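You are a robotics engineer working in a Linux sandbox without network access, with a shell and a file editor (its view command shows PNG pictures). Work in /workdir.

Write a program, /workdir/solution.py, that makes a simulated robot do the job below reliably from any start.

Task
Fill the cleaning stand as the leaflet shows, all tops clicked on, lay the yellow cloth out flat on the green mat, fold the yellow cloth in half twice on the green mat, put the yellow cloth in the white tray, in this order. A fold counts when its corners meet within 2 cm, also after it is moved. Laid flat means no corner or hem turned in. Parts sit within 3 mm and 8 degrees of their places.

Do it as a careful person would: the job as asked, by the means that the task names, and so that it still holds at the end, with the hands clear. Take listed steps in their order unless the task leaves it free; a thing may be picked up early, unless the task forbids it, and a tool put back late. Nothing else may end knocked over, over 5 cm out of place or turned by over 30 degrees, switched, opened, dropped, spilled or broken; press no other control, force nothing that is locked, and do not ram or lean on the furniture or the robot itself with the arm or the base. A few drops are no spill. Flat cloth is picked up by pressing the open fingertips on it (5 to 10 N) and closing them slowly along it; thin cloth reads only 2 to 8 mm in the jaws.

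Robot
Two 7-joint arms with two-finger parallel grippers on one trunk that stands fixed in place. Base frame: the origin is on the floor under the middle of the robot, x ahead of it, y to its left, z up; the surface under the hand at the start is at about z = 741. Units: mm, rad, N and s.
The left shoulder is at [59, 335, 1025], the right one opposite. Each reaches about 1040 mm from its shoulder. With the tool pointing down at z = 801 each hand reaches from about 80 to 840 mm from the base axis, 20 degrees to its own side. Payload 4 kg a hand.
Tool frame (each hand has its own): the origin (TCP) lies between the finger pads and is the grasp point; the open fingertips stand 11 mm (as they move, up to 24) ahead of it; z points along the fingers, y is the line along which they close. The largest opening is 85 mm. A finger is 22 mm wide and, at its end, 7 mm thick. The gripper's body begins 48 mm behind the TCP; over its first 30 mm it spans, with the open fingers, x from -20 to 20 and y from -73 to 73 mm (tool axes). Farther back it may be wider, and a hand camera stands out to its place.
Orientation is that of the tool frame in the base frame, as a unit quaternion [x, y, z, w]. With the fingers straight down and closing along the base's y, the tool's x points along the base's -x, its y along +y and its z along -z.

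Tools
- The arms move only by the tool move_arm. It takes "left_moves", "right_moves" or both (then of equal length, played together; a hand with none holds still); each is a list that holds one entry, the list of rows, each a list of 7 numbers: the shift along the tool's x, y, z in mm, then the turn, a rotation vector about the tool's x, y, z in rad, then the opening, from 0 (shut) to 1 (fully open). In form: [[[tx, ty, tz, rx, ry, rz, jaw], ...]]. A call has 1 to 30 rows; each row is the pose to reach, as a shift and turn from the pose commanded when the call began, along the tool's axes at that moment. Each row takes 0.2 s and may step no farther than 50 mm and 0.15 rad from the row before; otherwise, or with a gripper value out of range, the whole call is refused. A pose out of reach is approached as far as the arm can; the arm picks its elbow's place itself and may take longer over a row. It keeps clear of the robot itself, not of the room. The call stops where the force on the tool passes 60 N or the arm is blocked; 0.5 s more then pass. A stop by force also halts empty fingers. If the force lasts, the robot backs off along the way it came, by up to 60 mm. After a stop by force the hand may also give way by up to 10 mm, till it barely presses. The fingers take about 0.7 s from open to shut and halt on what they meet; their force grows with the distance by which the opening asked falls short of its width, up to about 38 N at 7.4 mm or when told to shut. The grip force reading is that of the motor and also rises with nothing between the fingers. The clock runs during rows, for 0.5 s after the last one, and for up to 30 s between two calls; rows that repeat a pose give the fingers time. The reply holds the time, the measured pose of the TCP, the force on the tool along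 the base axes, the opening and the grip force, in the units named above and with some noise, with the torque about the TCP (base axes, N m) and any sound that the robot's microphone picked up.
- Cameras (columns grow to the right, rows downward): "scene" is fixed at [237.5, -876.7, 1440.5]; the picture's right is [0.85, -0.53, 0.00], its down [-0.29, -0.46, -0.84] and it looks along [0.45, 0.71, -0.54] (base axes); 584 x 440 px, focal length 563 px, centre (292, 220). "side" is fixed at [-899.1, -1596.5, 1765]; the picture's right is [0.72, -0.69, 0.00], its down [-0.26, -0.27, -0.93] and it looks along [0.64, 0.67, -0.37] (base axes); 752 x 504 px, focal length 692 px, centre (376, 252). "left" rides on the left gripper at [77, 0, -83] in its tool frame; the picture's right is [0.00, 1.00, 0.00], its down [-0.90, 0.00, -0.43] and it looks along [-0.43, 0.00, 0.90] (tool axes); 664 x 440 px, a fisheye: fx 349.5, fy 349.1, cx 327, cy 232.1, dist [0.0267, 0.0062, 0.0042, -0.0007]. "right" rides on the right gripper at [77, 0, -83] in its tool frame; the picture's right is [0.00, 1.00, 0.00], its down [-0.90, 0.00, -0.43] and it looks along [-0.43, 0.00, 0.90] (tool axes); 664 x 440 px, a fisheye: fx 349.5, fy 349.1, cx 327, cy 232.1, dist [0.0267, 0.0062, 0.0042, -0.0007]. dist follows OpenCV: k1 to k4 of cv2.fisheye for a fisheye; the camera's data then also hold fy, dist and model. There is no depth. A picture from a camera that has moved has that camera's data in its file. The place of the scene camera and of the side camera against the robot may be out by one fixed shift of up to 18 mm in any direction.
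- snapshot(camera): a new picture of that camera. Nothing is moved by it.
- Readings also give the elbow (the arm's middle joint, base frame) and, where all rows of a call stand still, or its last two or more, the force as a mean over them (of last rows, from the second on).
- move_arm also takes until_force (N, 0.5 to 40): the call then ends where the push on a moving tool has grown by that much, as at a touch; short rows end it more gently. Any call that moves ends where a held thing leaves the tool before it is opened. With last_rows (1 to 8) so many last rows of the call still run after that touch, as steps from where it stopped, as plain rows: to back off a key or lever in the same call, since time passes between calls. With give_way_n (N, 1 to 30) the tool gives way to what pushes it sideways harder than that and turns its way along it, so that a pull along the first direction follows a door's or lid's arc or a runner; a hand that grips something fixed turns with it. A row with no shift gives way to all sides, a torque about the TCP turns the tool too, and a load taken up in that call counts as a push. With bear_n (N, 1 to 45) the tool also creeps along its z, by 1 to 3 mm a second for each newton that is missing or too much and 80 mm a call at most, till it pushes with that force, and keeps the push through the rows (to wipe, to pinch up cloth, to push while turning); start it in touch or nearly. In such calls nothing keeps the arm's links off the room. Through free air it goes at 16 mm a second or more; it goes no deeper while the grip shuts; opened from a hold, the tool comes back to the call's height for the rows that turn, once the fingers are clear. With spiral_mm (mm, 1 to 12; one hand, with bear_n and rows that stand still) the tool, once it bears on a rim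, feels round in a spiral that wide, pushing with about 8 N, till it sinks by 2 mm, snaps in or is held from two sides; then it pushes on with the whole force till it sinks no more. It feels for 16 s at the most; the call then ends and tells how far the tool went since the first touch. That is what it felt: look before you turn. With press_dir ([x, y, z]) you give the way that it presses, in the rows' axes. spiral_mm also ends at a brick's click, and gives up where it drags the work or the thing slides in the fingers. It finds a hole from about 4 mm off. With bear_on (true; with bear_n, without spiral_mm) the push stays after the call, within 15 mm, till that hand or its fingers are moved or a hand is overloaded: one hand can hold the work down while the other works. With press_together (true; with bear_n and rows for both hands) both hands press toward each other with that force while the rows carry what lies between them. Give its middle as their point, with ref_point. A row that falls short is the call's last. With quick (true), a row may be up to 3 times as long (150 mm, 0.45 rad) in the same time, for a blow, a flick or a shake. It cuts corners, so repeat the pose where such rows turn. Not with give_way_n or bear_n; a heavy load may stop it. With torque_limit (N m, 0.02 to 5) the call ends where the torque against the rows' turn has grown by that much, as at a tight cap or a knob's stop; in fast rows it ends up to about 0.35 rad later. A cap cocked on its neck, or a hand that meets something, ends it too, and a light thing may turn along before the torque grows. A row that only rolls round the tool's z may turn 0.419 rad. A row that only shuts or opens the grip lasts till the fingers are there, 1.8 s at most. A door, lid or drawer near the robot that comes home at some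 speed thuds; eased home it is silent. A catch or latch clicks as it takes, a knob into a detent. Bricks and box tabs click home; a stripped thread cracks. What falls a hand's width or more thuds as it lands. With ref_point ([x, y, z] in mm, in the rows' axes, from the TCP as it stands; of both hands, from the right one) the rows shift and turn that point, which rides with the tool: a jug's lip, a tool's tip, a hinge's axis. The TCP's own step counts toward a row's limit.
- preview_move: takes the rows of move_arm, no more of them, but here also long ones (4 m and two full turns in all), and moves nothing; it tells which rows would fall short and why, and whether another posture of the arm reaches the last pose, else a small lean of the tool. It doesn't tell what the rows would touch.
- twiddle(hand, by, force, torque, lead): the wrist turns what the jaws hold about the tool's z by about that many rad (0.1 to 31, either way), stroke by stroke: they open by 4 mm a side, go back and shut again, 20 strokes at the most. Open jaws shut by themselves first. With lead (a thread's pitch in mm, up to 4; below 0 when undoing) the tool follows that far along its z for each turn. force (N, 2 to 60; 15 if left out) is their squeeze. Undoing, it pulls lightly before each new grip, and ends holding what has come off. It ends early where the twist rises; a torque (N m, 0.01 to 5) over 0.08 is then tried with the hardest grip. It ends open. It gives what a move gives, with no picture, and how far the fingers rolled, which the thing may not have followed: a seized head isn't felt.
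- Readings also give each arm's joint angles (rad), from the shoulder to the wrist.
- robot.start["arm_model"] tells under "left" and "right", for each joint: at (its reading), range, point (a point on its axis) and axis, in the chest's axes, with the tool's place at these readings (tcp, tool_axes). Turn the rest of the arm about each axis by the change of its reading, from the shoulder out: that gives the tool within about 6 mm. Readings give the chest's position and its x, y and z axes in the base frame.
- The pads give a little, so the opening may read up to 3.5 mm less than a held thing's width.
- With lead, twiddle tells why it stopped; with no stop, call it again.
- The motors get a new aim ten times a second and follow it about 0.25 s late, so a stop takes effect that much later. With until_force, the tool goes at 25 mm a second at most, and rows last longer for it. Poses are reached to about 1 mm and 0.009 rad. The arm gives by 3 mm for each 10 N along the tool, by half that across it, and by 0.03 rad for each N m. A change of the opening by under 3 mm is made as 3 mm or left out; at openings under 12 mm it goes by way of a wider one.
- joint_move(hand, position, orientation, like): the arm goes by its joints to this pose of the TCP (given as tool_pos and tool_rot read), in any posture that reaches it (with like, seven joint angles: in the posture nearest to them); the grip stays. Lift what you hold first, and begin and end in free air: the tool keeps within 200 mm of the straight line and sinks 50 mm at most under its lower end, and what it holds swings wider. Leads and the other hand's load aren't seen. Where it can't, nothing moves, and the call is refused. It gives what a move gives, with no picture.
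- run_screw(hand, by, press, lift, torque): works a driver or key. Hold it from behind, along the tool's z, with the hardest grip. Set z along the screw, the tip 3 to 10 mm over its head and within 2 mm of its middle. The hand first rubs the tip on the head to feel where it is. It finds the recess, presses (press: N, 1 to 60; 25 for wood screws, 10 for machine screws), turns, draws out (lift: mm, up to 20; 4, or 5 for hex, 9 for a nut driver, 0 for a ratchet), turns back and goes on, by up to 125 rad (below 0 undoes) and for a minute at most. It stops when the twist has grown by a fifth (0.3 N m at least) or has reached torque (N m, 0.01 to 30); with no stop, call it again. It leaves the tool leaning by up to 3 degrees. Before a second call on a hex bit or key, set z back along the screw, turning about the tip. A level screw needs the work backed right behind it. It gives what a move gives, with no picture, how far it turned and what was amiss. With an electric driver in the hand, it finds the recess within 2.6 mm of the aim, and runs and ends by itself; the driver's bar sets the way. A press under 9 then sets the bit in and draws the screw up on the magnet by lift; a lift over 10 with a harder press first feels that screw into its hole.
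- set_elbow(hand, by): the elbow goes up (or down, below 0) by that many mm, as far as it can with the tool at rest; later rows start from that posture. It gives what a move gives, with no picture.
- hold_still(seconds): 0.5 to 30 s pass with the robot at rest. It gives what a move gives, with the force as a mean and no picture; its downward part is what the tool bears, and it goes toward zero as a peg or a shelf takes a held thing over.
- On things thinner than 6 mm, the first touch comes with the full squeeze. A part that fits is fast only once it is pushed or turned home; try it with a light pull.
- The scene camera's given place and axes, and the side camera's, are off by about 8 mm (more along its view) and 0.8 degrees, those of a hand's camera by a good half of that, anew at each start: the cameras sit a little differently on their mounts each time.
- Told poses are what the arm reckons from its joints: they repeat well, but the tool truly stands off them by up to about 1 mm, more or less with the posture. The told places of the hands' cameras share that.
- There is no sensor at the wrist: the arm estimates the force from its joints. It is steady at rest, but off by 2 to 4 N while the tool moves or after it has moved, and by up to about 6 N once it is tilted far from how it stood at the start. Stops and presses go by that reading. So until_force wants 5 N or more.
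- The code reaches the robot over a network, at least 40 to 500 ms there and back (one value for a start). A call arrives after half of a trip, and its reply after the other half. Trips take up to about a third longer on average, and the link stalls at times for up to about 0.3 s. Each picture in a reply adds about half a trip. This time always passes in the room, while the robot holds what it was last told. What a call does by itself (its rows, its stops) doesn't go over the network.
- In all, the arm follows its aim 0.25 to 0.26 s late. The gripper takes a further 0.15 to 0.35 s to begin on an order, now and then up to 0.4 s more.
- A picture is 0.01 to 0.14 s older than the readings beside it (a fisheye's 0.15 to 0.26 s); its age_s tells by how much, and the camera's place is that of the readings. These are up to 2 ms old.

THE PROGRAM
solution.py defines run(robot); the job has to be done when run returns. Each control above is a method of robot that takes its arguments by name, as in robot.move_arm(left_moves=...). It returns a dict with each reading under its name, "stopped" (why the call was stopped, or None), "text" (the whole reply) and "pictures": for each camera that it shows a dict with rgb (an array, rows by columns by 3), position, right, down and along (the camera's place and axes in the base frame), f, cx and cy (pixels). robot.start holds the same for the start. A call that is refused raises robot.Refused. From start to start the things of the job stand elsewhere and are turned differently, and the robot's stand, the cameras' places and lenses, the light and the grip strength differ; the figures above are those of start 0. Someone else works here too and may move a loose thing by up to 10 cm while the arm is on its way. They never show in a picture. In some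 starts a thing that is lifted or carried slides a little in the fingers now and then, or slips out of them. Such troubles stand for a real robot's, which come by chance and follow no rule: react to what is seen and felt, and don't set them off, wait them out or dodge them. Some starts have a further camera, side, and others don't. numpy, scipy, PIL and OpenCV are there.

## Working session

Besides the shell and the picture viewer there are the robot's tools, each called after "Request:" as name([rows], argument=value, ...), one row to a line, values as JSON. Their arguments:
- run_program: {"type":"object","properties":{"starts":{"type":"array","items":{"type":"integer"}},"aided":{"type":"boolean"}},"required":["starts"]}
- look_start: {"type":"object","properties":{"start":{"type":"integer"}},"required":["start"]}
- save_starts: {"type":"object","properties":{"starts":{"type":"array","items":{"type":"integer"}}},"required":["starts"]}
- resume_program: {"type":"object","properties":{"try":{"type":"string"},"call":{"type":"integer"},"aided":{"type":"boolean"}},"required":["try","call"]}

Start 0 reads:
time_s: 0.0
left_tool_pos: [491.7, 231.9, 1009.9]
left_tool_rot: [0.0, 1.0, 0.0, 0.0]
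left_contact_force: [0.0, 0.0, 0.0]
left_ft_torque: [0.0, 0.0, 0.0]
left_opening: 85.2
left_gripper_force: 0.1
left_joint angles: [-0.162, 0.41, -0.56, 1.529, 0.223, 1.267, 2.712]
left_elbow: [221.0, 362.8, 1412.0]
right_tool_pos: [448.4, -100.9, 1083.8]
right_tool_rot: [0.001, 1.0, 0.0, 0.0]
right_contact_force: [0.0, 0.0, 0.0]
right_ft_torque: [0.0, 0.0, 0.0]
right_opening: 85.2
right_gripper_force: 0.1
right_joint angles: [0.192, 0.382, -0.522, 1.316, 0.187, 1.492, 2.445]
right_elbow: [212.1, -306.9, 1415.8]
chest position: [0.1, -0.1, 1024.9]
chest axes: [[1.0, 0.0, 0.0], [0.0, 1.0, 0.0], [0.0, 0.0, 1.0]]
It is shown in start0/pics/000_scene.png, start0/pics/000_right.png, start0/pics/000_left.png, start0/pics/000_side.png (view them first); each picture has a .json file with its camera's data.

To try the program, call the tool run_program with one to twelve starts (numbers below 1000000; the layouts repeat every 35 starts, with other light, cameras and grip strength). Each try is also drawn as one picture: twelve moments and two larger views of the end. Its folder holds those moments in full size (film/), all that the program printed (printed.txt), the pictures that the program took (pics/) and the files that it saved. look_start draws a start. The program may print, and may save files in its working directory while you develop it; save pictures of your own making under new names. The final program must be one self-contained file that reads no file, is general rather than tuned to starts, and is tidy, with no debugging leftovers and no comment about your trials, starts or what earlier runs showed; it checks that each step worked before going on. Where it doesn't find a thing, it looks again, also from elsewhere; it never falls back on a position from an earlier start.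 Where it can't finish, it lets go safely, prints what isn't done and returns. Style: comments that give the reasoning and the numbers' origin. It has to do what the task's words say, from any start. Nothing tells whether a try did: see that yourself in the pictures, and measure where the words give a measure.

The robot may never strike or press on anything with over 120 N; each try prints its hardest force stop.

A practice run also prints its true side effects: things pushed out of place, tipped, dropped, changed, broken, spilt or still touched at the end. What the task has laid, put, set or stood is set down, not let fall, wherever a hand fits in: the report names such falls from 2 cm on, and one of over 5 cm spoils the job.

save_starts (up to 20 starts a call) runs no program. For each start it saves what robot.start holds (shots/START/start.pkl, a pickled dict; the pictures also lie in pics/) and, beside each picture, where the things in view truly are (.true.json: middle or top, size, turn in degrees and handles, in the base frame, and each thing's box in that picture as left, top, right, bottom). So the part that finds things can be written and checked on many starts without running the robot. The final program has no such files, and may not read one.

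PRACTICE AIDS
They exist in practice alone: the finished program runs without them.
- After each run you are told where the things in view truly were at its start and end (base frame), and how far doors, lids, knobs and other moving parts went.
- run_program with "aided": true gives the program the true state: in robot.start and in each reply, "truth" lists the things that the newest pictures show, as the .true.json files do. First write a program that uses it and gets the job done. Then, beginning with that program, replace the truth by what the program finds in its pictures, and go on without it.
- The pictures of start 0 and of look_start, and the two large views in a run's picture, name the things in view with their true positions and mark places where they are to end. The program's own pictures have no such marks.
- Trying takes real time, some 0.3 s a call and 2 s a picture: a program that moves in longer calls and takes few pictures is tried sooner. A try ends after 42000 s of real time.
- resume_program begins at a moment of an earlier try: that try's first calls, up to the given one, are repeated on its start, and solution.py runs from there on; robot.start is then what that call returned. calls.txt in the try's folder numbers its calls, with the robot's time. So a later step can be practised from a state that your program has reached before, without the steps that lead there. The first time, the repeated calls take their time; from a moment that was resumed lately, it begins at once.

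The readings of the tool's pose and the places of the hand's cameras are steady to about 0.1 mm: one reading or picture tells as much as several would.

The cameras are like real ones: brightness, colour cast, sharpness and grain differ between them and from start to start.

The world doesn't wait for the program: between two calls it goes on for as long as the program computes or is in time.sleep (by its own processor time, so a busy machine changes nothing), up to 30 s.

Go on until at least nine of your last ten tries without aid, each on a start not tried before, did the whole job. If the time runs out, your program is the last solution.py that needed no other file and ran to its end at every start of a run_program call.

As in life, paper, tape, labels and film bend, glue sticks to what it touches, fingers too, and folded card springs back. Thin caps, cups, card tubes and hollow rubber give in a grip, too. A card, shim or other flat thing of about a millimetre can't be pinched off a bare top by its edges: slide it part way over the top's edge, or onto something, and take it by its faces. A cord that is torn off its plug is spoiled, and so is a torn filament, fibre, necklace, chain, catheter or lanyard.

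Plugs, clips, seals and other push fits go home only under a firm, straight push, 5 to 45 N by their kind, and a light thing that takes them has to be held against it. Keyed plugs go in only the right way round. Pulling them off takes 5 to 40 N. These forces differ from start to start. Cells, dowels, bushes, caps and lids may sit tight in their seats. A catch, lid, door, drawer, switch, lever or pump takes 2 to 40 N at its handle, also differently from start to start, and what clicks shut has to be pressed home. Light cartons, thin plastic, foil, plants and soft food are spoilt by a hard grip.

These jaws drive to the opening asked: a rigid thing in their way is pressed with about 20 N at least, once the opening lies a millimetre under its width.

```bash
cd /workdir; ls -laR . | head -50; cat start0/pics/*.json; nproc; free -g; python3 -c "import cv2, scipy, numpy; print(cv2.__version__, scipy.__version__, numpy.__version__)"
```

```text
.:
total 16
drwxr-xr-x  4 agent agent 4096 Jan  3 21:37 .
drwxr-xr-x 22 root  root  4096 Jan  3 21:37 ..
drwxr-xr-x  2 agent agent 4096 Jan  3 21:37 pics
drwxr-xr-x  3 agent agent 4096 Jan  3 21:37 start0

./pics:
total 8
drwxr-xr-x 2 agent agent 4096 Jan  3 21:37 .
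drwxr-xr-x 4 agent agent 4096 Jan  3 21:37 ..

./start0:
total 12
drwxr-xr-x 3 agent agent 4096 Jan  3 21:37 .
drwxr-xr-x 4 agent agent 4096 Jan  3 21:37 ..
drwxr-xr-x 2 agent agent 4096 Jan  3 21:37 pics

./start0/pics:
total 1588
drwxr-xr-x 2 agent agent   4096 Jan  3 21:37 .
drwxr-xr-x 3 agent agent   4096 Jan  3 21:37 ..
-rw-r--r-- 1 agent agent    269 Jan  1  1970 000_left.json
-rw-r--r-- 1 agent agent 354726 Jan  1  1970 000_left.png
-rw-r--r-- 1 agent agent    269 Jan  1  1970 000_right.json
-rw-r--r-- 1 agent agent 350366 Jan  1  1970 000_right.png
-rw-r--r-- 1 agent agent    194 Jan  1  1970 000_scene.json
-rw-r--r-- 1 agent agent 313442 Jan  1  1970 000_scene.png
-rw-r--r-- 1 agent agent    198 Jan  1  1970 000_side.json
-rw-r--r-- 1 agent agent 574740 Jan  1  1970 000_side.png
{"position": [415.3, 229.9, 1092.8], "right": [-0.0012, 1.0, 0.0002], "down": [0.9031, 0.0009, 0.4295], "along": [0.4295, 0.0007, -0.9031], "f": 349.5, "cx": 327.0, "cy": 232.1, "fy": 349.1, "dist": [0.0267, 0.0062, 0.0042, -0.0007], "model": "fisheye", "age_s": 0.188}{"position": [372.7, -99.7, 1167.7], "right": [0.0007, 1.0, -0.0002], "down": [0.903, -0.0004, 0.4298], "along": [0.4298, -0.0005, -0.903], "f": 349.5, "cx": 327.0, "cy": 232.1, "fy": 349.1, "dist": [0.0267, 0.0062, 0.0042, -0.0007], "model": "fisheye", "age_s": 0.206}{"position": [237.5, -876.7, 1440.5], "right": [0.8486, -0.529, 0.0], "down": [-0.286, -0.4588, -0.8413], "along": [0.445, 0.7139, -0.5406], "f": 562.7, "cx": 292.0, "cy": 220.0, "age_s": 0.095}{"position": [-899.1, -1596.5, 1765.0], "right": [0.7209, -0.693, 0.0], "down": [-0.2573, -0.2676, -0.9285], "along": [0.6435, 0.6694, -0.3712], "f": 692.4, "cx": 376.0, "cy": 252.0, "age_s": 0.103}2
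               total        used        free      shared  buff/cache   available
Mem:               3           0           3           0           0           3
Swap:              0           0           0
4.12.0 1.16.1 2.3.5
```

View /workdir/start0/pics/000_scene.png

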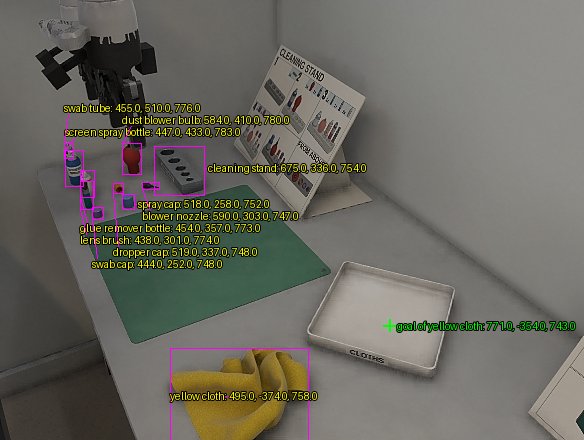

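View /workdir/start0/pics/000_right.png

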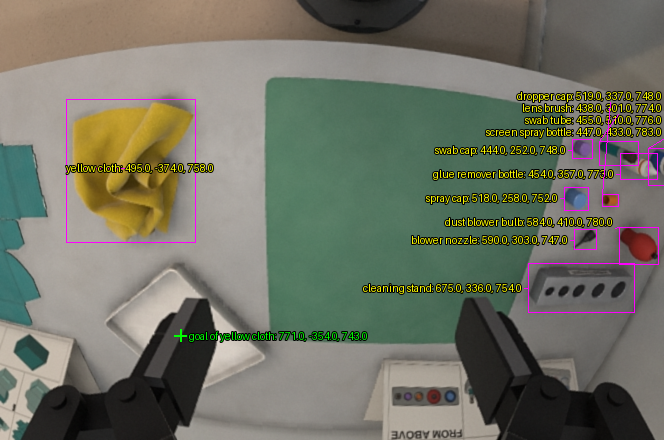

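View /workdir/start0/pics/000_left.png

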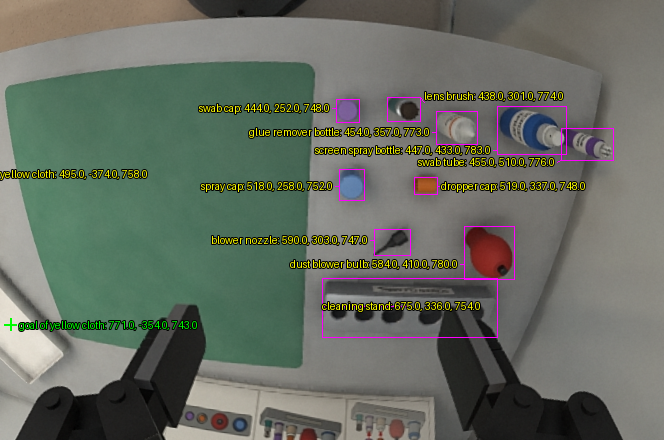

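View /workdir/start0/pics/000_side.png

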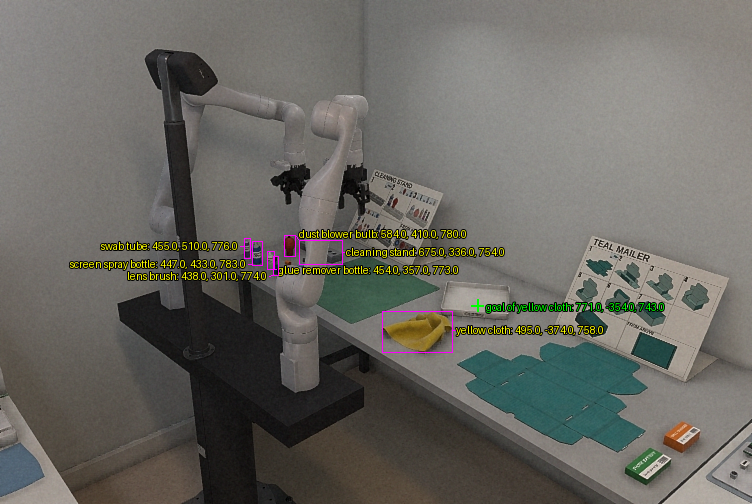

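Request:
save_starts(starts=[0,1,2,3,4,5,6,7,8,9,10,11,12,13,14,15,16,17,18,19])

```text
shots/0: start.pkl, pics/000_scene.true.json, pics/000_right.true.json, pics/000_left.true.json, pics/000_side.true.json
shots/1: start.pkl, pics/000_scene.true.json, pics/000_right.true.json, pics/000_left.true.json, pics/000_side.true.json
shots/2: start.pkl, pics/000_scene.true.json, pics/000_right.true.json, pics/000_left.true.json, pics/000_side.true.json
shots/3: start.pkl, pics/000_scene.true.json, pics/000_right.true.json, pics/000_left.true.json, pics/000_side.true.json
shots/4: start.pkl, pics/000_scene.true.json, pics/000_right.true.json, pics/000_left.true.json, pics/000_side.true.json
shots/5: start.pkl, pics/000_scene.true.json, pics/000_right.true.json, pics/000_left.true.json, pics/000_side.true.json
shots/6: start.pkl, pics/000_scene.true.json, pics/000_right.true.json, pics/000_left.true.json, pics/000_side.true.json
shots/7: start.pkl, pics/000_scene.true.json, pics/000_right.true.json, pics/000_left.true.json, pics/000_side.true.json
shots/8: start.pkl, pics/000_scene.true.json, pics/000_right.true.json, pics/000_left.true.json, pics/000_side.true.json
shots/9: start.pkl, pics/000_scene.true.json, pics/000_right.true.json, pics/000_left.true.json, pics/000_side.true.json
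shots/10: start.pkl, pics/000_scene.true.json, pics/000_right.true.json, pics/000_left.true.json, pics/000_side.true.json
shots/11: start.pkl, pics/000_scene.true.json, pics/000_right.true.json, pics/000_left.true.json, pics/000_side.true.json
shots/12: start.pkl, pics/000_scene.true.json, pics/000_right.true.json, pics/000_left.true.json, pics/000_side.true.json
shots/13: start.pkl, pics/000_scene.true.json, pics/000_right.true.json, pics/000_left.true.json, pics/000_side.true.json
shots/14: start.pkl, pics/000_scene.true.json, pics/000_right.true.json, pics/000_left.true.json, pics/000_side.true.json
shots/15: start.pkl, pics/000_scene.true.json, pics/000_right.true.json, pics/000_left.true.json, pics/000_side.true.json
shots/16: start.pkl, pics/000_scene.true.json, pics/000_right.true.json, pics/000_left.true.json, pics/000_side.true.json
shots/17: start.pkl, pics/000_scene.true.json, pics/000_right.true.json, pics/000_left.true.json, pics/000_side.true.json
shots/18: start.pkl, pics/000_scene.true.json, pics/000_right.true.json, pics/000_left.true.json, pics/000_side.true.json
shots/19: start.pkl, pics/000_scene.true.json, pics/000_right.true.json, pics/000_left.true.json, pics/000_side.true.json
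```

```bash
cd /workdir; ls shots/0 shots/0/pics; cat shots/0/pics/000_scene.true.json; echo; python3 -c "
import pickle
d=pickle.load(open('shots/0/start.pkl','rb'))
for k,v in d.items():
    if k=='pictures':
        for c,p in v.items(): print(c,{a:(b if a!='rgb' else b.shape) for a,b in p.items()})
    else: print(k,':',v)
"
```

```text
shots/0:
pics
start.pkl

shots/0/pics:
000_left.json
000_left.png
000_left.true.json
000_right.json
000_right.png
000_right.true.json
000_scene.json
000_scene.png
000_scene.true.json
000_side.json
000_side.png
000_side.true.json
{"time_s": 0.0, "things": [{"name": "screen spray bottle", "centre": [447.0, 433.0, 783.0], "size": [34.0, 34.0, 88.0], "yaw": -11.0, "tilt": 0, "foot_top_z": [739.0, 827.0], "box": [65, 150, 83, 186]}, {"name": "dust blower bulb", "centre": [584.0, 410.0, 780.0], "size": [45.0, 45.0, 81.0], "yaw": -148.0, "tilt": 0, "foot_top_z": [739.0, 820.0], "box": [122, 143, 141, 174]}, {"name": "glue remover bottle", "centre": [454.0, 357.0, 773.0], "size": [24.0, 24.0, 68.0], "yaw": -65.0, "tilt": 0, "foot_top_z": [739.0, 807.0], "box": [80, 170, 94, 197]}, {"name": "swab tube", "centre": [455.0, 510.0, 776.0], "size": [20.0, 20.0, 74.0], "yaw": -33.0, "tilt": 0, "foot_top_z": [739.0, 813.0], "box": [64, 143, 73, 158]}, {"name": "lens brush", "centre": [438.0, 301.0, 774.0], "size": [16.0, 16.0, 69.0], "yaw": -79.0, "tilt": 0, "foot_top_z": [739.0, 808.0], "box": [80, 181, 93, 209]}, {"name": "spray cap", "centre": [518.0, 258.0, 752.0], "size": [25.0, 25.0, 26.0], "yaw": 13.0, "tilt": 0, "foot_top_z": [739.0, 765.0], "box": [122, 194, 134, 209]}, {"name": "blower nozzle", "centre": [590.0, 303.0, 747.0], "size": [16.0, 16.0, 42.0], "yaw": -52.0, "tilt": 90, "foot_top_z": [739.0, 755.0], "box": [142, 182, 159, 189]},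 {"name": "dropper cap", "centre": [519.0, 337.0, 748.0], "size": [17.0, 17.0, 21.0], "yaw": -89.0, "tilt": 90, "foot_top_z": [739.0, 756.0], "box": [113, 183, 123, 193]}, {"name": "swab cap", "centre": [444.0, 252.0, 748.0], "size": [21.0, 21.0, 18.0], "yaw": 75.0, "tilt": 0, "foot_top_z": [739.0, 757.0], "box": [92, 207, 103, 219]}, {"name": "yellow cloth", "centre": [495.0, -374.0, 758.0], "corners": [[562.0, -426.0, 747.0], [580.0, -338.0, 740.0], [408.0, -279.0, 749.0], [407.0, -457.0, 748.0]], "top_z": 795.0, "own_corners": [[580.0, -338.0, 740.0], [553.0, -418.0, 740.0], [424.0, -395.0, 740.0], [416.0, -272.0, 740.0]], "lies_open": 0.29, "box": [170, 348, 308, 440]}, {"name": "green mat", "top": [586.0, 11.0, 741.0], "size": [392.0, 392.0], "yaw": -93.0}, {"name": "tray", "top": [771.0, -354.0, 743.0], "size": [209.0, 209.0], "yaw": -55.0}, {"name": "cleaning stand", "centre": [675.0, 336.0, 754.0], "size": [212.0, 56.0, 30.0], "yaw": -93.0, "tilt": 0, "foot_top_z": [739.0, 769.0], "box": [154, 146, 204, 195]}]}
stopped : None
text : time_s: 0.0
left_tool_pos: [491.7, 231.9, 1009.9]
left_tool_rot: [0.0, 1.0, 0.0, 0.0]
left_contact_force: [0.0, 0.0, 0.0]
left_ft_torque: [0.0, 0.0, 0.0]
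left_opening: 85.2
left_gripper_force: 0.1
left_joint angles: [-0.162, 0.41, -0.56, 1.529, 0.223, 1.267, 2.712]
left_elbow: [221.0, 362.8, 1412.0]
right_tool_pos: [448.4, -100.9, 1083.8]
right_tool_rot: [0.001, 1.0, 0.0, 0.0]
right_contact_force: [0.0, 0.0, 0.0]
right_ft_torque: [0.0, 0.0, 0.0]
right_opening: 85.2
right_gripper_force: 0.1
right_joint angles: [0.192, 0.382, -0.522, 1.316, 0.187, 1.492, 2.445]
right_elbow: [212.1, -306.9, 1415.8]
chest position: [0.1, -0.1, 1024.9]
chest axes: [[1.0, 0.0, 0.0], [0.0, 1.0, 0.0], [0.0, 0.0, 1.0]]
time_s : 0.0
left_tool_pos : [491.7, 231.9, 1009.9]
left_tool_rot : [0.0, 1.0, 0.0, 0.0]
left_contact_force : [0.0, 0.0, 0.0]
left_ft_torque : [0.0, 0.0, 0.0]
left_opening : 85.2
left_gripper_force : 0.1
left_joint angles : [-0.162, 0.41, -0.56, 1.529, 0.223, 1.267, 2.712]
left_elbow : [221.0, 362.8, 1412.0]
right_tool_pos : [448.4, -100.9, 1083.8]
right_tool_rot : [0.001, 1.0, 0.0, 0.0]
right_contact_force : [0.0, 0.0, 0.0]
right_ft_torque : [0.0, 0.0, 0.0]
right_opening : 85.2
right_gripper_force : 0.1
right_joint angles : [0.192, 0.382, -0.522, 1.316, 0.187, 1.492, 2.445]
right_elbow : [212.1, -306.9, 1415.8]
chest position : [0.1, -0.1, 1024.9]
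chest axes : [[1.0, 0.0, 0.0], [0.0, 1.0, 0.0], [0.0, 0.0, 1.0]]
scene {'position': array([ 237.5, -876.7, 1440.5]), 'right': array([ 0.8486, -0.529 ,  0.    ]), 'down': array([-0.286 , -0.4588, -0.8413]), 'along': array([ 0.445 ,  0.7139, -0.5406]), 'f': 562.7, 'cx': 292.0, 'cy': 220.0, 'age_s': 0.095, 'rgb': (440, 584, 3)}
right {'position': array([ 372.7,  -99.7, 1167.7]), 'right': array([ 7.e-04,  1.e+00, -2.e-04]), 'down': array([ 9.030e-01, -4.000e-04,  4.298e-01]), 'along': array([ 4.298e-01, -5.000e-04, -9.030e-01]), 'f': 349.5, 'cx': 327.0, 'cy': 232.1, 'fy': 349.1, 'dist': array([ 0.0267,  0.0062,  0.0042, -0.0007]), 'model': 'fisheye', 'age_s': 0.206, 'rgb': (440, 664, 3)}
left {'position': array([ 415.3,  229.9, 1092.8]), 'right': array([-1.2e-03,  1.0e+00,  2.0e-04]), 'down': array([9.031e-01, 9.000e-04, 4.295e-01]), 'along': array([ 4.295e-01,  7.000e-04, -9.031e-01]), 'f': 349.5, 'cx': 327.0, 'cy': 232.1, 'fy': 349.1, 'dist': array([ 0.0267,  0.0062,  0.0042, -0.0007]), 'model': 'fisheye', 'age_s': 0.188, 'rgb': (440, 664, 3)}
side {'position': array([ -899.1, -1596.5,  1765. ]), 'right': array([ 0.7209, -0.693 ,  0.    ]), 'down': array([-0.2573, -0.2676, -0.9285]), 'along': array([ 0.6435,  0.6694, -0.3712]), 'f': 692.4, 'cx': 376.0, 'cy': 252.0, 'age_s': 0.103, 'rgb': (504, 752, 3)}
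arm_model : {'left': {'at': [-0.16179, 0.4098, -0.56112, 1.52943, 0.22393, 1.26728, 2.71172], 'range': [[-3.05433, 3.05433], [-2.19911, 2.19911], [-3.05433, 3.05433], [0.03491, 2.53073], [-3.05433, 3.05433], [-2.04204, 2.04204], [-3.05433, 3.05433]], 'point': [[60.0, 330.0, -128.4], [59.1, 335.3, 0.0], [140.8, 355.1, 193.0], [221.4, 362.8, 387.3], [400.0, 274.2, 326.2], [491.9, 232.0, 294.5], [491.7, 231.8, 127.1]], 'axis': [[0.0, 0.0, -1.0], [-0.1611, 0.9869, 0.0], [0.3933, 0.0642, 0.9172], [0.3453, 0.9142, -0.212], [0.8676, -0.3971, -0.2993], [0.4161, 0.9093, -0.0002], [-0.0004, -0.0001, -1.0]], 'slides': [False, False, False, False, False, False, False], 'tcp': [491.7, 231.8, -15.0], 'tool_axes': [[-1.0, -0.0007, 0.0004], [-0.0007, 1.0, -0.0001], [-0.0004, -0.0001, -1.0]]}, 'right': {'at': [0.19146, 0.38188, -0.52116, 1.31545, 0.18762, 1.49243, 2.44451], 'range': [[-3.05433, 3.05433], [-2.19911, 2.19911], [-3.05433, 3.05433], [0.03491, 2.53073], [-3.05433, 3.05433], [-2.04204, 2.04204], [-3.05433, 3.05433]], 'point': [[60.0, -330.0, -128.4], [61.0, -335.3, 0.0], [139.2, -326.6, 195.2], [212.2, -306.8, 391.6], [367.8, -168.8, 376.5], [448.7, -100.9, 368.2], [448.6, -100.9, 200.7]], 'axis': [[0.0, 0.0, 1.0], [-0.1903, 0.9817, 0.0], [-0.3659, -0.0709, -0.928], [-0.6186, 0.7635, 0.1856], [-0.7652, -0.6391, 0.0784], [-0.641, 0.7675, -0.0003], [-0.0001, 0.0003, 1.0]], 'slides': [False, False, False, False, False, False, False], 'tcp': [448.6, -100.9, 58.7], 'tool_axes': [[-1.0, 0.0012, -0.0001], [0.0012, 1.0, -0.0003], [0.0001, -0.0003, -1.0]]}}
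```

Request:
save_starts(starts=[20,21,22,23,24,25,26,27,28,29,30,31,32,33,34,35,36,37,38,39])

```text
shots/20: start.pkl, pics/000_scene.true.json, pics/000_right.true.json, pics/000_left.true.json, pics/000_side.true.json
shots/21: start.pkl, pics/000_scene.true.json, pics/000_right.true.json, pics/000_left.true.json, pics/000_side.true.json
shots/22: start.pkl, pics/000_scene.true.json, pics/000_right.true.json, pics/000_left.true.json, pics/000_side.true.json
shots/23: start.pkl, pics/000_scene.true.json, pics/000_right.true.json, pics/000_left.true.json, pics/000_side.true.json
shots/24: start.pkl, pics/000_scene.true.json, pics/000_right.true.json, pics/000_left.true.json, pics/000_side.true.json
shots/25: start.pkl, pics/000_scene.true.json, pics/000_right.true.json, pics/000_left.true.json, pics/000_side.true.json
shots/26: start.pkl, pics/000_scene.true.json, pics/000_right.true.json, pics/000_left.true.json, pics/000_side.true.json
shots/27: start.pkl, pics/000_scene.true.json, pics/000_right.true.json, pics/000_left.true.json, pics/000_side.true.json
shots/28: start.pkl, pics/000_scene.true.json, pics/000_right.true.json, pics/000_left.true.json, pics/000_side.true.json
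shots/29: start.pkl, pics/000_scene.true.json, pics/000_right.true.json, pics/000_left.true.json, pics/000_side.true.json
shots/30: start.pkl, pics/000_scene.true.json, pics/000_right.true.json, pics/000_left.true.json, pics/000_side.true.json
shots/31: start.pkl, pics/000_scene.true.json, pics/000_right.true.json, pics/000_left.true.json, pics/000_side.true.json
shots/32: start.pkl, pics/000_scene.true.json, pics/000_right.true.json, pics/000_left.true.json, pics/000_side.true.json
shots/33: start.pkl, pics/000_scene.true.json, pics/000_right.true.json, pics/000_left.true.json, pics/000_side.true.json
shots/34: start.pkl, pics/000_scene.true.json, pics/000_right.true.json, pics/000_left.true.json, pics/000_side.true.json
shots/35: start.pkl, pics/000_scene.true.json, pics/000_right.true.json, pics/000_left.true.json, pics/000_side.true.json
shots/36: start.pkl, pics/000_scene.true.json, pics/000_right.true.json, pics/000_left.true.json, pics/000_side.true.json
shots/37: start.pkl, pics/000_scene.true.json, pics/000_right.true.json, pics/000_left.true.json, pics/000_side.true.json
shots/38: start.pkl, pics/000_scene.true.json, pics/000_right.true.json, pics/000_left.true.json, pics/000_side.true.json
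shots/39: start.pkl, pics/000_scene.true.json, pics/000_right.true.json, pics/000_left.true.json, pics/000_side.true.json
```

```bash
cd /workdir; mkdir -p dev view; cat > dev/mont.py <<'E'
import sys, cv2, numpy as np
def mont(files, out, cols=3, scale=1.0, labels=None):
    ims=[]
    for i,f in enumerate(files):
        im=cv2.imread(f) if isinstance(f,str) else f.copy()
        if im is None: im=np.zeros((100,100,3),np.uint8)
        if scale!=1: im=cv2.resize(im,None,fx=scale,fy=scale,interpolation=cv2.INTER_AREA if scale<1 else cv2.INTER_CUBIC)
        lab=labels[i] if labels else (f[-34:] if isinstance(f,str) else str(i))
        cv2.putText(im,lab,(3,14),cv2.FONT_HERSHEY_SIMPLEX,0.45,(0,255,255),1)
        ims.append(im)
    h=max(i.shape[0] for i in ims); w=max(i.shape[1] for i in ims)
    rows=(len(ims)+cols-1)//cols
    M=np.zeros((rows*h,cols*w,3),np.uint8)
    for k,im in enumerate(ims):
        r,c=divmod(k,cols); M[r*h:r*h+im.shape[0],c*w:c*w+im.shape[1]]=im
    cv2.imwrite(out,M)
if __name__=='__main__':
    mont(sys.argv[4:],sys.argv[1],int(sys.argv[2]),float(sys.argv[3]))
E
python3 dev/mont.py view/a.png 3 1 shots/{0,1,2,3,4,5,6,7,8}/pics/000_scene.png
python3 dev/mont.py view/b.png 3 1 shots/{1,2,3}/pics/000_{left,right,side}.png
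```

```text
(no output)
```

View /workdir/view/a.png

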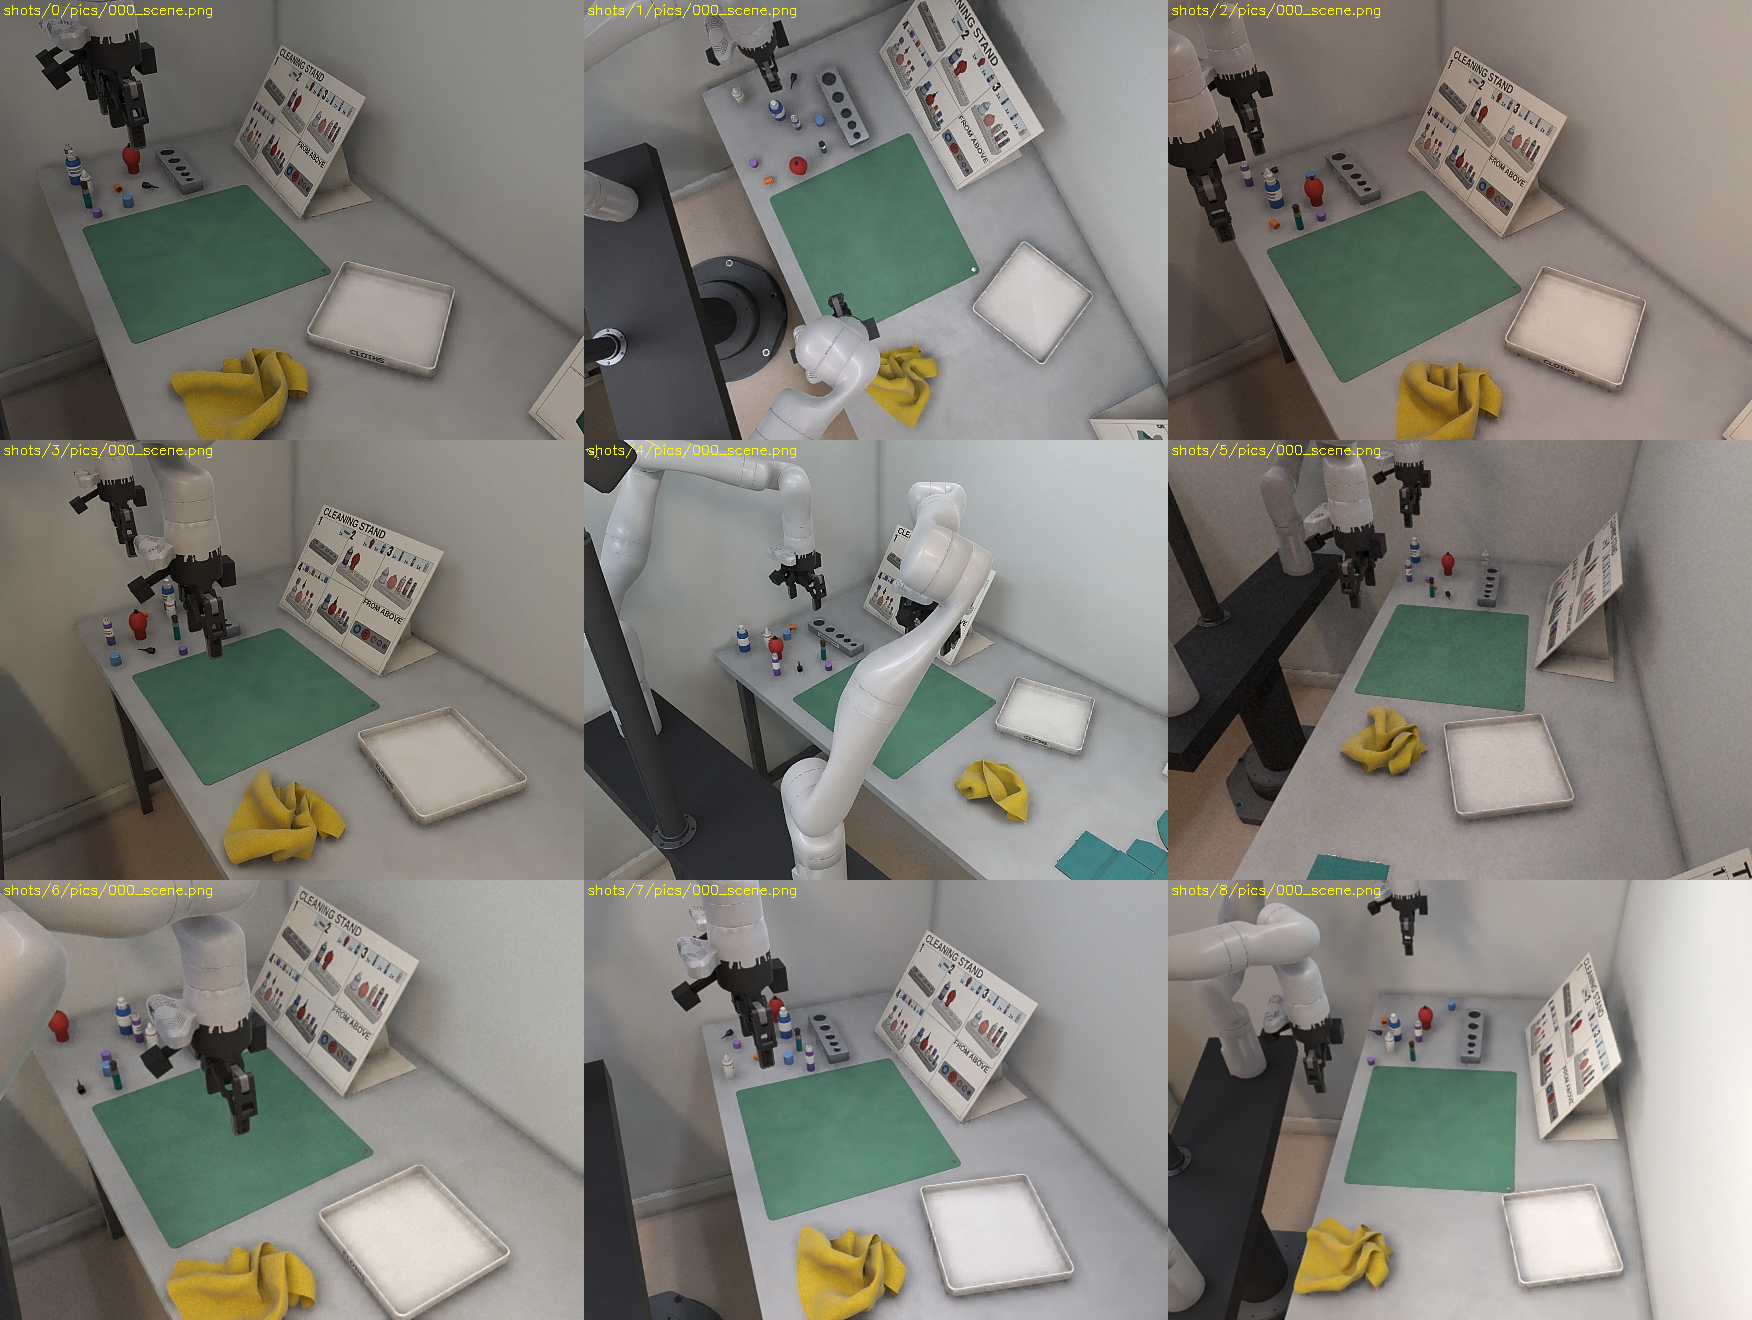

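View /workdir/view/b.png

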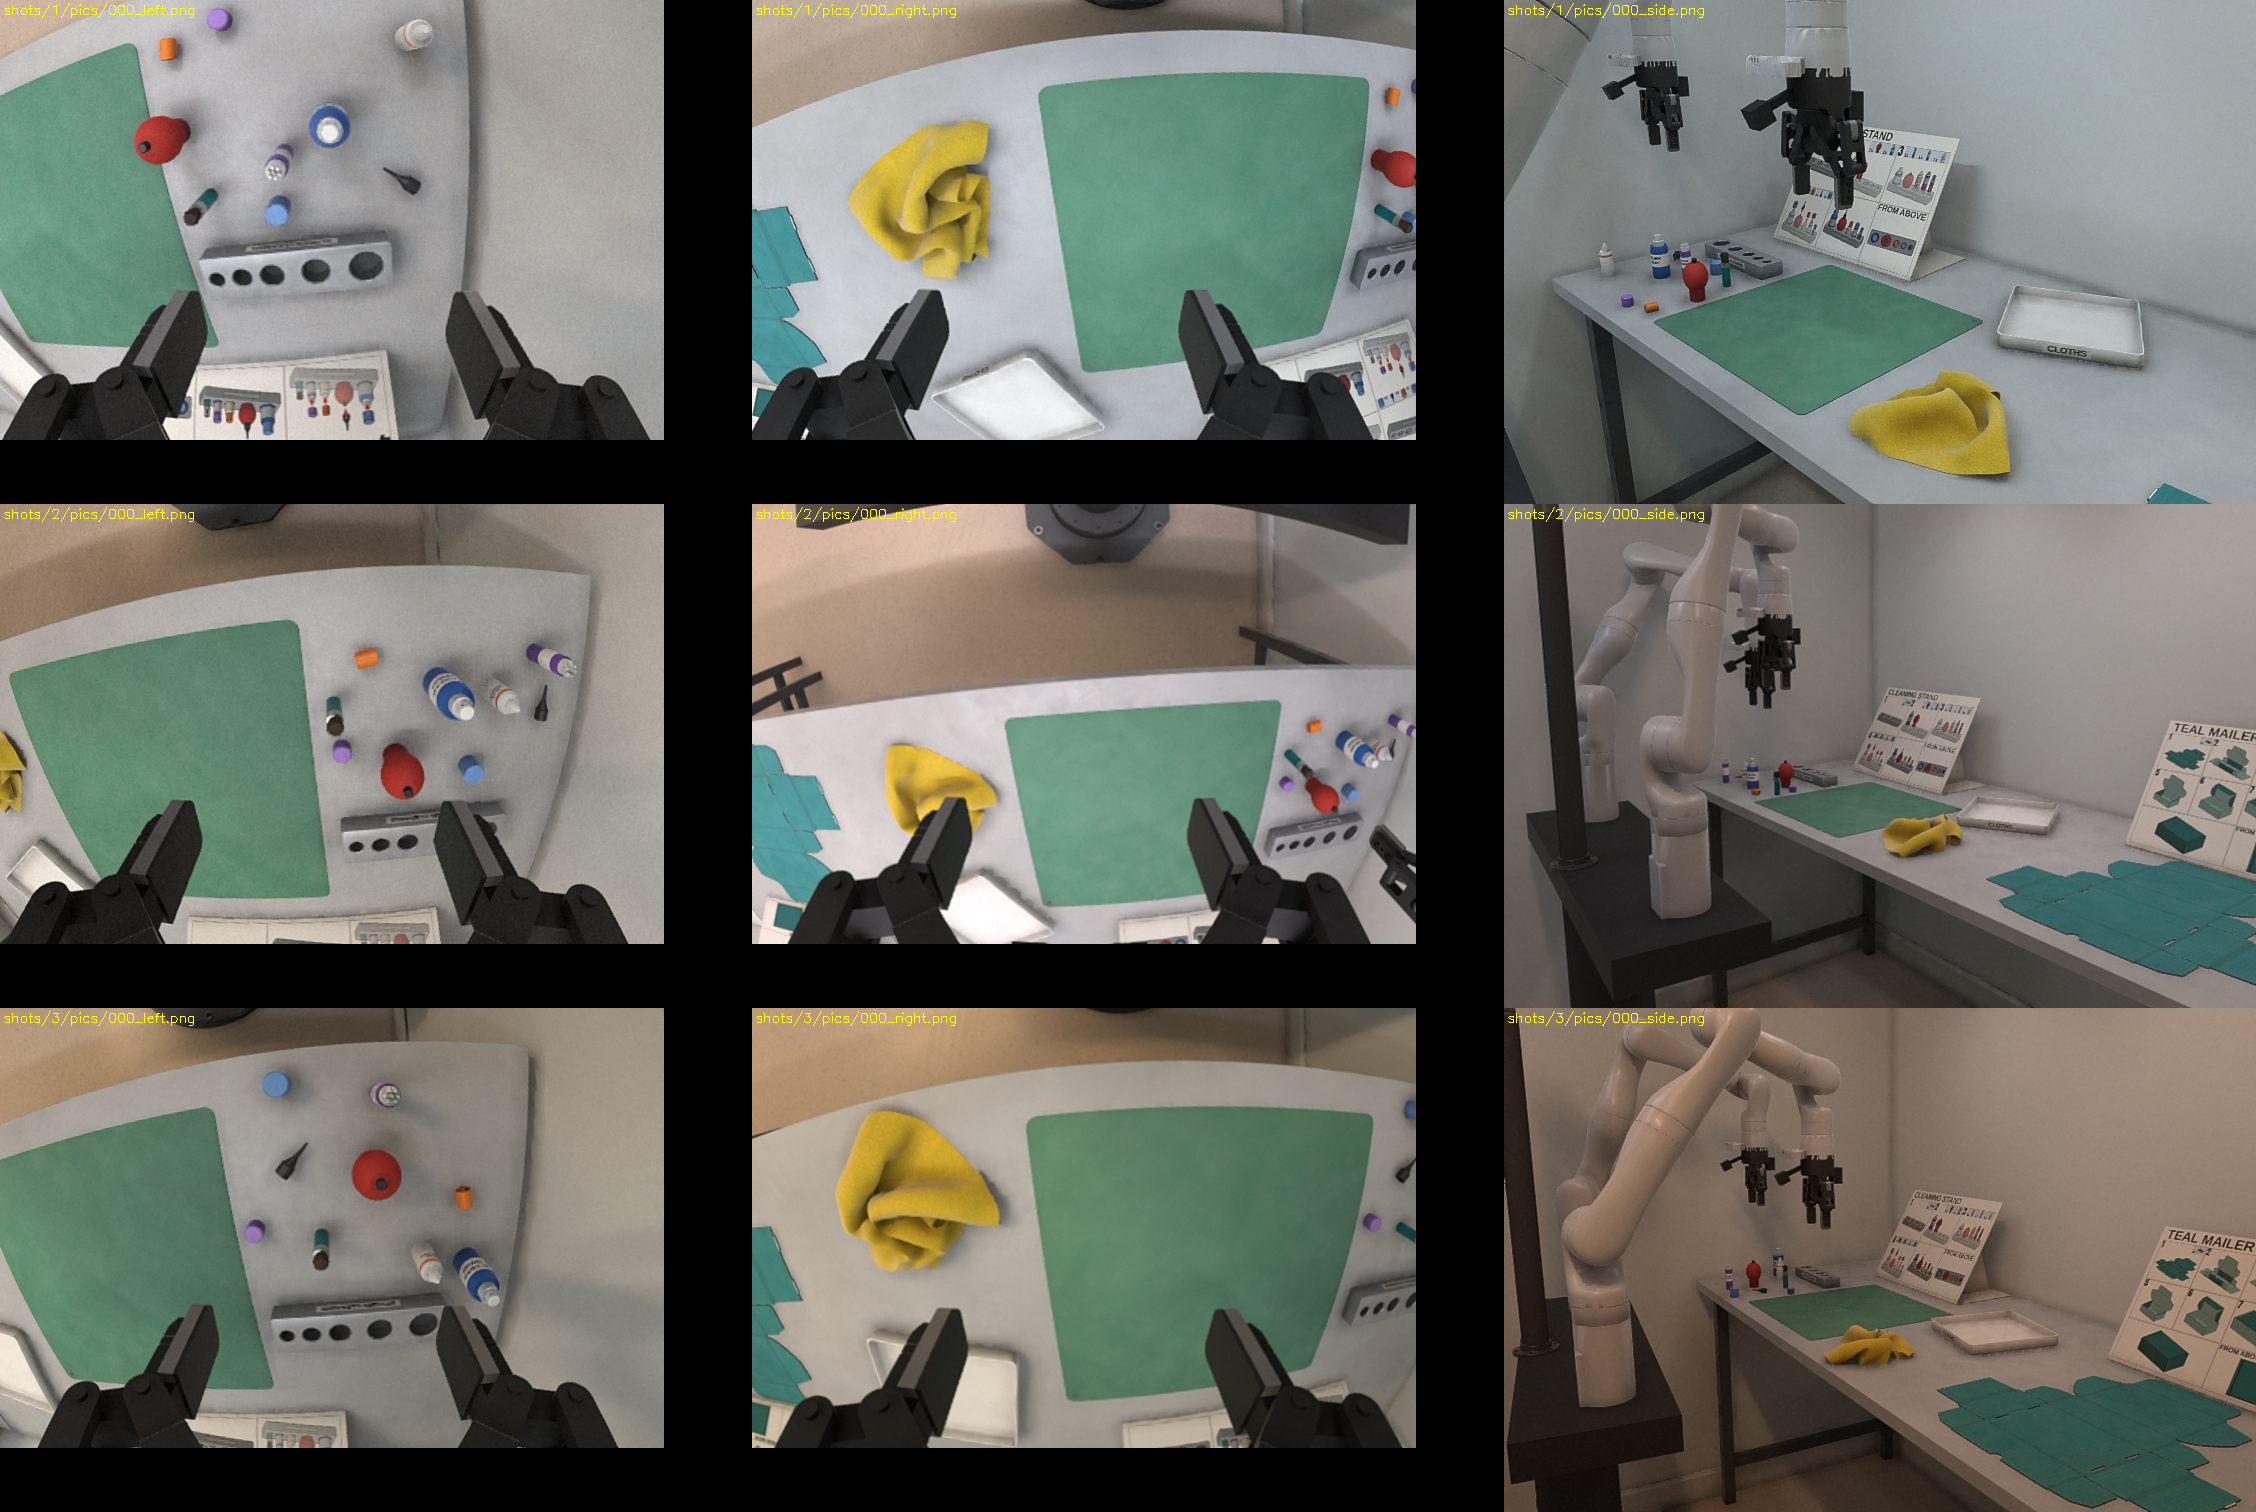

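```bash
cd /workdir; cat > dev/truth.py <<'E'
import json,glob,pickle
def truth(s):
    T={}
    for f in sorted(glob.glob(f'/workdir/shots/{s}/pics/*.true.json')):
        for t in json.load(open(f))['things']:
            T[t['name']]=t
    return T
def start(s): return pickle.load(open(f'/workdir/shots/{s}/start.pkl','rb'))
E
python3 -c "
import sys; sys.path.insert(0,'dev')
from truth import *
for s in range(40):
    T=truth(s); d=start(s)
    f=lambda n,k='centre': (tuple(int(x) for x in T[n][k]),int(T[n].get('yaw',0))) if n in T else None
    g=lambda n: tuple(int(x) for x in T[n]['size']) if n in T else None
    print(s,'side' in d['pictures'],len(T),'stand',f('cleaning stand'),g('cleaning stand'),'mat',f('green mat','top'),g('green mat')[0],'tray',f('tray','top'),g('tray'),'cloth',f('yellow cloth')[0],T['yellow cloth']['lies_open'])
"
```

```text
0 True 13 stand ((675, 336, 754), -93) (212, 56, 30) mat ((586, 11, 741), -93) 392 tray ((771, -354, 743), -55) (209, 209) cloth (495, -374, 758) 0.29
1 True 14 stand ((668, 384, 750), -83) (212, 56, 30) mat ((636, 48, 737), -83) 392 tray ((946, -234, 739), -58) (209, 209) cloth (592, -299, 753) 0.28
2 True 13 stand ((692, 397, 763), -85) (212, 56, 30) mat ((650, 62, 750), -85) 392 tray ((901, -247, 752), -55) (209, 209) cloth (616, -276, 767) 0.29
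3 True 13 stand ((708, 397, 747), -85) (212, 56, 30) mat ((669, 61, 734), -85) 392 tray ((875, -299, 736), -96) (209, 209) cloth (577, -286, 751) 0.26
4 True 13 stand ((676, 254, 746), -95) (212, 56, 30) mat ((579, -69, 733), -95) 392 tray ((791, -409, 735), -75) (209, 209) cloth (495, -432, 752) 0.22
5 True 14 stand ((724, 284, 757), -91) (212, 56, 30) mat ((651, -45, 744), -91) 392 tray ((811, -400, 746), -74) (209, 209) cloth (579, -385, 761) 0.24
6 True 14 stand ((625, 359, 763), -85) (212, 56, 30) mat ((581, 25, 750), -85) 392 tray ((737, -344, 752), -87) (209, 209) cloth (480, -315, 766) 0.31
7 True 13 stand ((715, 299, 747), -96) (212, 56, 30) mat ((610, -22, 734), -96) 392 tray ((738, -401, 736), -107) (209, 209) cloth (491, -365, 751) 0.29
8 True 13 stand ((690, 417, 755), -96) (212, 56, 30) mat ((584, 97, 742), -96) 392 tray ((845, -238, 744), -84) (209, 209) cloth (404, -278, 758) 0.31
9 True 13 stand ((683, 337, 754), -89) (212, 56, 30) mat ((620, 6, 742), -89) 392 tray ((860, -318, 743), -85) (209, 209) cloth (530, -365, 758) 0.29
10 True 13 stand ((671, 321, 752), -90) (212, 56, 30) mat ((598, -8, 739), -90) 392 tray ((843, -336, 741), -80) (209, 209) cloth (512, -416, 757) 0.25
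11 True 13 stand ((756, 359, 745), -95) (212, 56, 30) mat ((655, 37, 732), -95) 392 tray ((860, -315, 734), -62) (209, 209) cloth (546, -329, 752) 0.24
12 True 14 stand ((714, 335, 747), -91) (212, 56, 30) mat ((638, 7, 734), -91) 392 tray ((838, -325, 736), -59) (209, 209) cloth (557, -347, 749) 0.32
13 True 13 stand ((692, 262, 758), -93) (212, 56, 30) mat ((608, -64, 745), -93) 392 tray ((855, -383, 747), -59) (209, 209) cloth (480, -476, 762) 0.26
14 True 13 stand ((642, 383, 756), -89) (212, 56, 30) mat ((575, 53, 743), -89) 392 tray ((740, -292, 745), -66) (209, 209) cloth (518, -348, 759) 0.31
15 True 14 stand ((662, 304, 763), -90) (212, 56, 30) mat ((590, -25, 750), -90) 392 tray ((758, -361, 752), -84) (209, 209) cloth (460, -363, 766) 0.31
16 True 14 stand ((675, 309, 748), -94) (212, 56, 30) mat ((584, -15, 735), -94) 392 tray ((691, -402, 737), -85) (209, 209) cloth (429, -352, 751) 0.28
17 True 13 stand ((640, 438, 754), -83) (212, 56, 30) mat ((609, 102, 741), -83) 392 tray ((926, -136, 743), -116) (209, 209) cloth (553, -315, 758) 0.3
18 True 13 stand ((635, 344, 757), -86) (212, 56, 30) mat ((588, 10, 744), -86) 392 tray ((898, -285, 746), -69) (209, 209) cloth (496, -381, 759) 0.33
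19 True 13 stand ((700, 301, 756), -95) (212, 56, 30) mat ((602, -22, 743), -95) 392 tray ((827, -375, 745), -62) (209, 209) cloth (509, -369, 759) 0.23
20 True 12 stand None None mat ((620, 23, 752), -97) 392 tray ((820, -329, 754), -90) (209, 209) cloth (497, -358, 768) 0.33
21 True 13 stand ((734, 343, 751), -86) (212, 56, 30) mat ((687, 9, 738), -86) 392 tray ((897, -335, 740), -100) (209, 209) cloth (652, -413, 755) 0.23
22 True 13 stand ((702, 306, 764), -91) (212, 56, 30) mat ((625, -23, 751), -91) 392 tray ((887, -361, 753), -116) (209, 209) cloth (542, -362, 765) 0.34
23 True 13 stand ((680, 288, 764), -94) (212, 56, 30) mat ((589, -37, 751), -94) 392 tray ((687, -427, 753), -80) (209, 209) cloth (443, -399, 768) 0.31
24 True 13 stand ((718, 235, 751), -94) (212, 56, 30) mat ((624, -89, 738), -94) 392 tray ((759, -468, 740), -88) (209, 209) cloth (502, -446, 753) 0.3
25 True 13 stand ((746, 385, 762), -86) (212, 56, 30) mat ((699, 51, 749), -86) 392 tray ((1023, -204, 751), -110) (209, 209) cloth (638, -362, 766) 0.27
26 True 13 stand ((728, 289, 749), -96) (212, 56, 30) mat ((625, -33, 736), -96) 392 tray ((813, -400, 738), -59) (209, 209) cloth (461, -351, 751) 0.32
27 True 14 stand ((711, 329, 745), -89) (212, 56, 30) mat ((643, -2, 732), -89) 392 tray ((773, -364, 734), -101) (209, 209) cloth (538, -331, 748) 0.26
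28 True 13 stand ((718, 428, 754), -92) (212, 56, 30) mat ((636, 101, 741), -92) 392 tray ((833, -263, 743), -75) (209, 209) cloth (556, -256, 757) 0.32
29 True 14 stand ((675, 287, 758), -96) (212, 56, 30) mat ((570, -34, 745), -96) 392 tray ((756, -412, 747), -107) (209, 209) cloth (444, -417, 760) 0.31
30 True 14 stand ((627, 350, 754), -88) (212, 56, 30) mat ((569, 17, 741), -88) 392 tray ((865, -278, 743), -65) (209, 209) cloth (533, -325, 757) 0.29
31 True 14 stand ((663, 298, 745), -91) (212, 56, 30) mat ((589, -32, 732), -91) 392 tray ((753, -379, 734), -91) (209, 209) cloth (481, -410, 748) 0.3
32 True 13 stand ((694, 391, 758), -84) (212, 56, 30) mat ((661, 55, 745), -84) 392 tray ((869, -291, 747), -93) (209, 209) cloth (614, -365, 762) 0.24
33 True 13 stand ((642, 345, 763), -87) (212, 56, 30) mat ((591, 12, 750), -87) 392 tray ((843, -313, 752), -92) (209, 209) cloth (488, -317, 765) 0.32
34 True 14 stand ((619, 436, 758), -85) (212, 56, 30) mat ((576, 101, 745), -85) 392 tray ((802, -235, 747), -68) (209, 209) cloth (528, -239, 761) 0.3
35 True 13 stand ((675, 336, 761), -93) (212, 56, 30) mat ((586, 11, 748), -93) 392 tray ((771, -354, 750), -55) (209, 209) cloth (495, -374, 764) 0.29
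36 True 14 stand ((668, 384, 750), -83) (212, 56, 30) mat ((636, 48, 737), -83) 392 tray ((946, -234, 739), -58) (209, 209) cloth (592, -299, 753) 0.28
37 True 13 stand ((692, 397, 750), -85) (212, 56, 30) mat ((650, 62, 737), -85) 392 tray ((901, -247, 739), -55) (209, 209) cloth (616, -276, 753) 0.29
38 True 13 stand ((708, 397, 754), -85) (212, 56, 30) mat ((669, 61, 741), -85) 392 tray ((875, -299, 743), -96) (209, 209) cloth (577, -286, 757) 0.26
39 True 13 stand ((676, 254, 765), -95) (212, 56, 30) mat ((579, -69, 752), -95) 392 tray ((791, -409, 754), -75) (209, 209) cloth (495, -432, 770) 0.22
```

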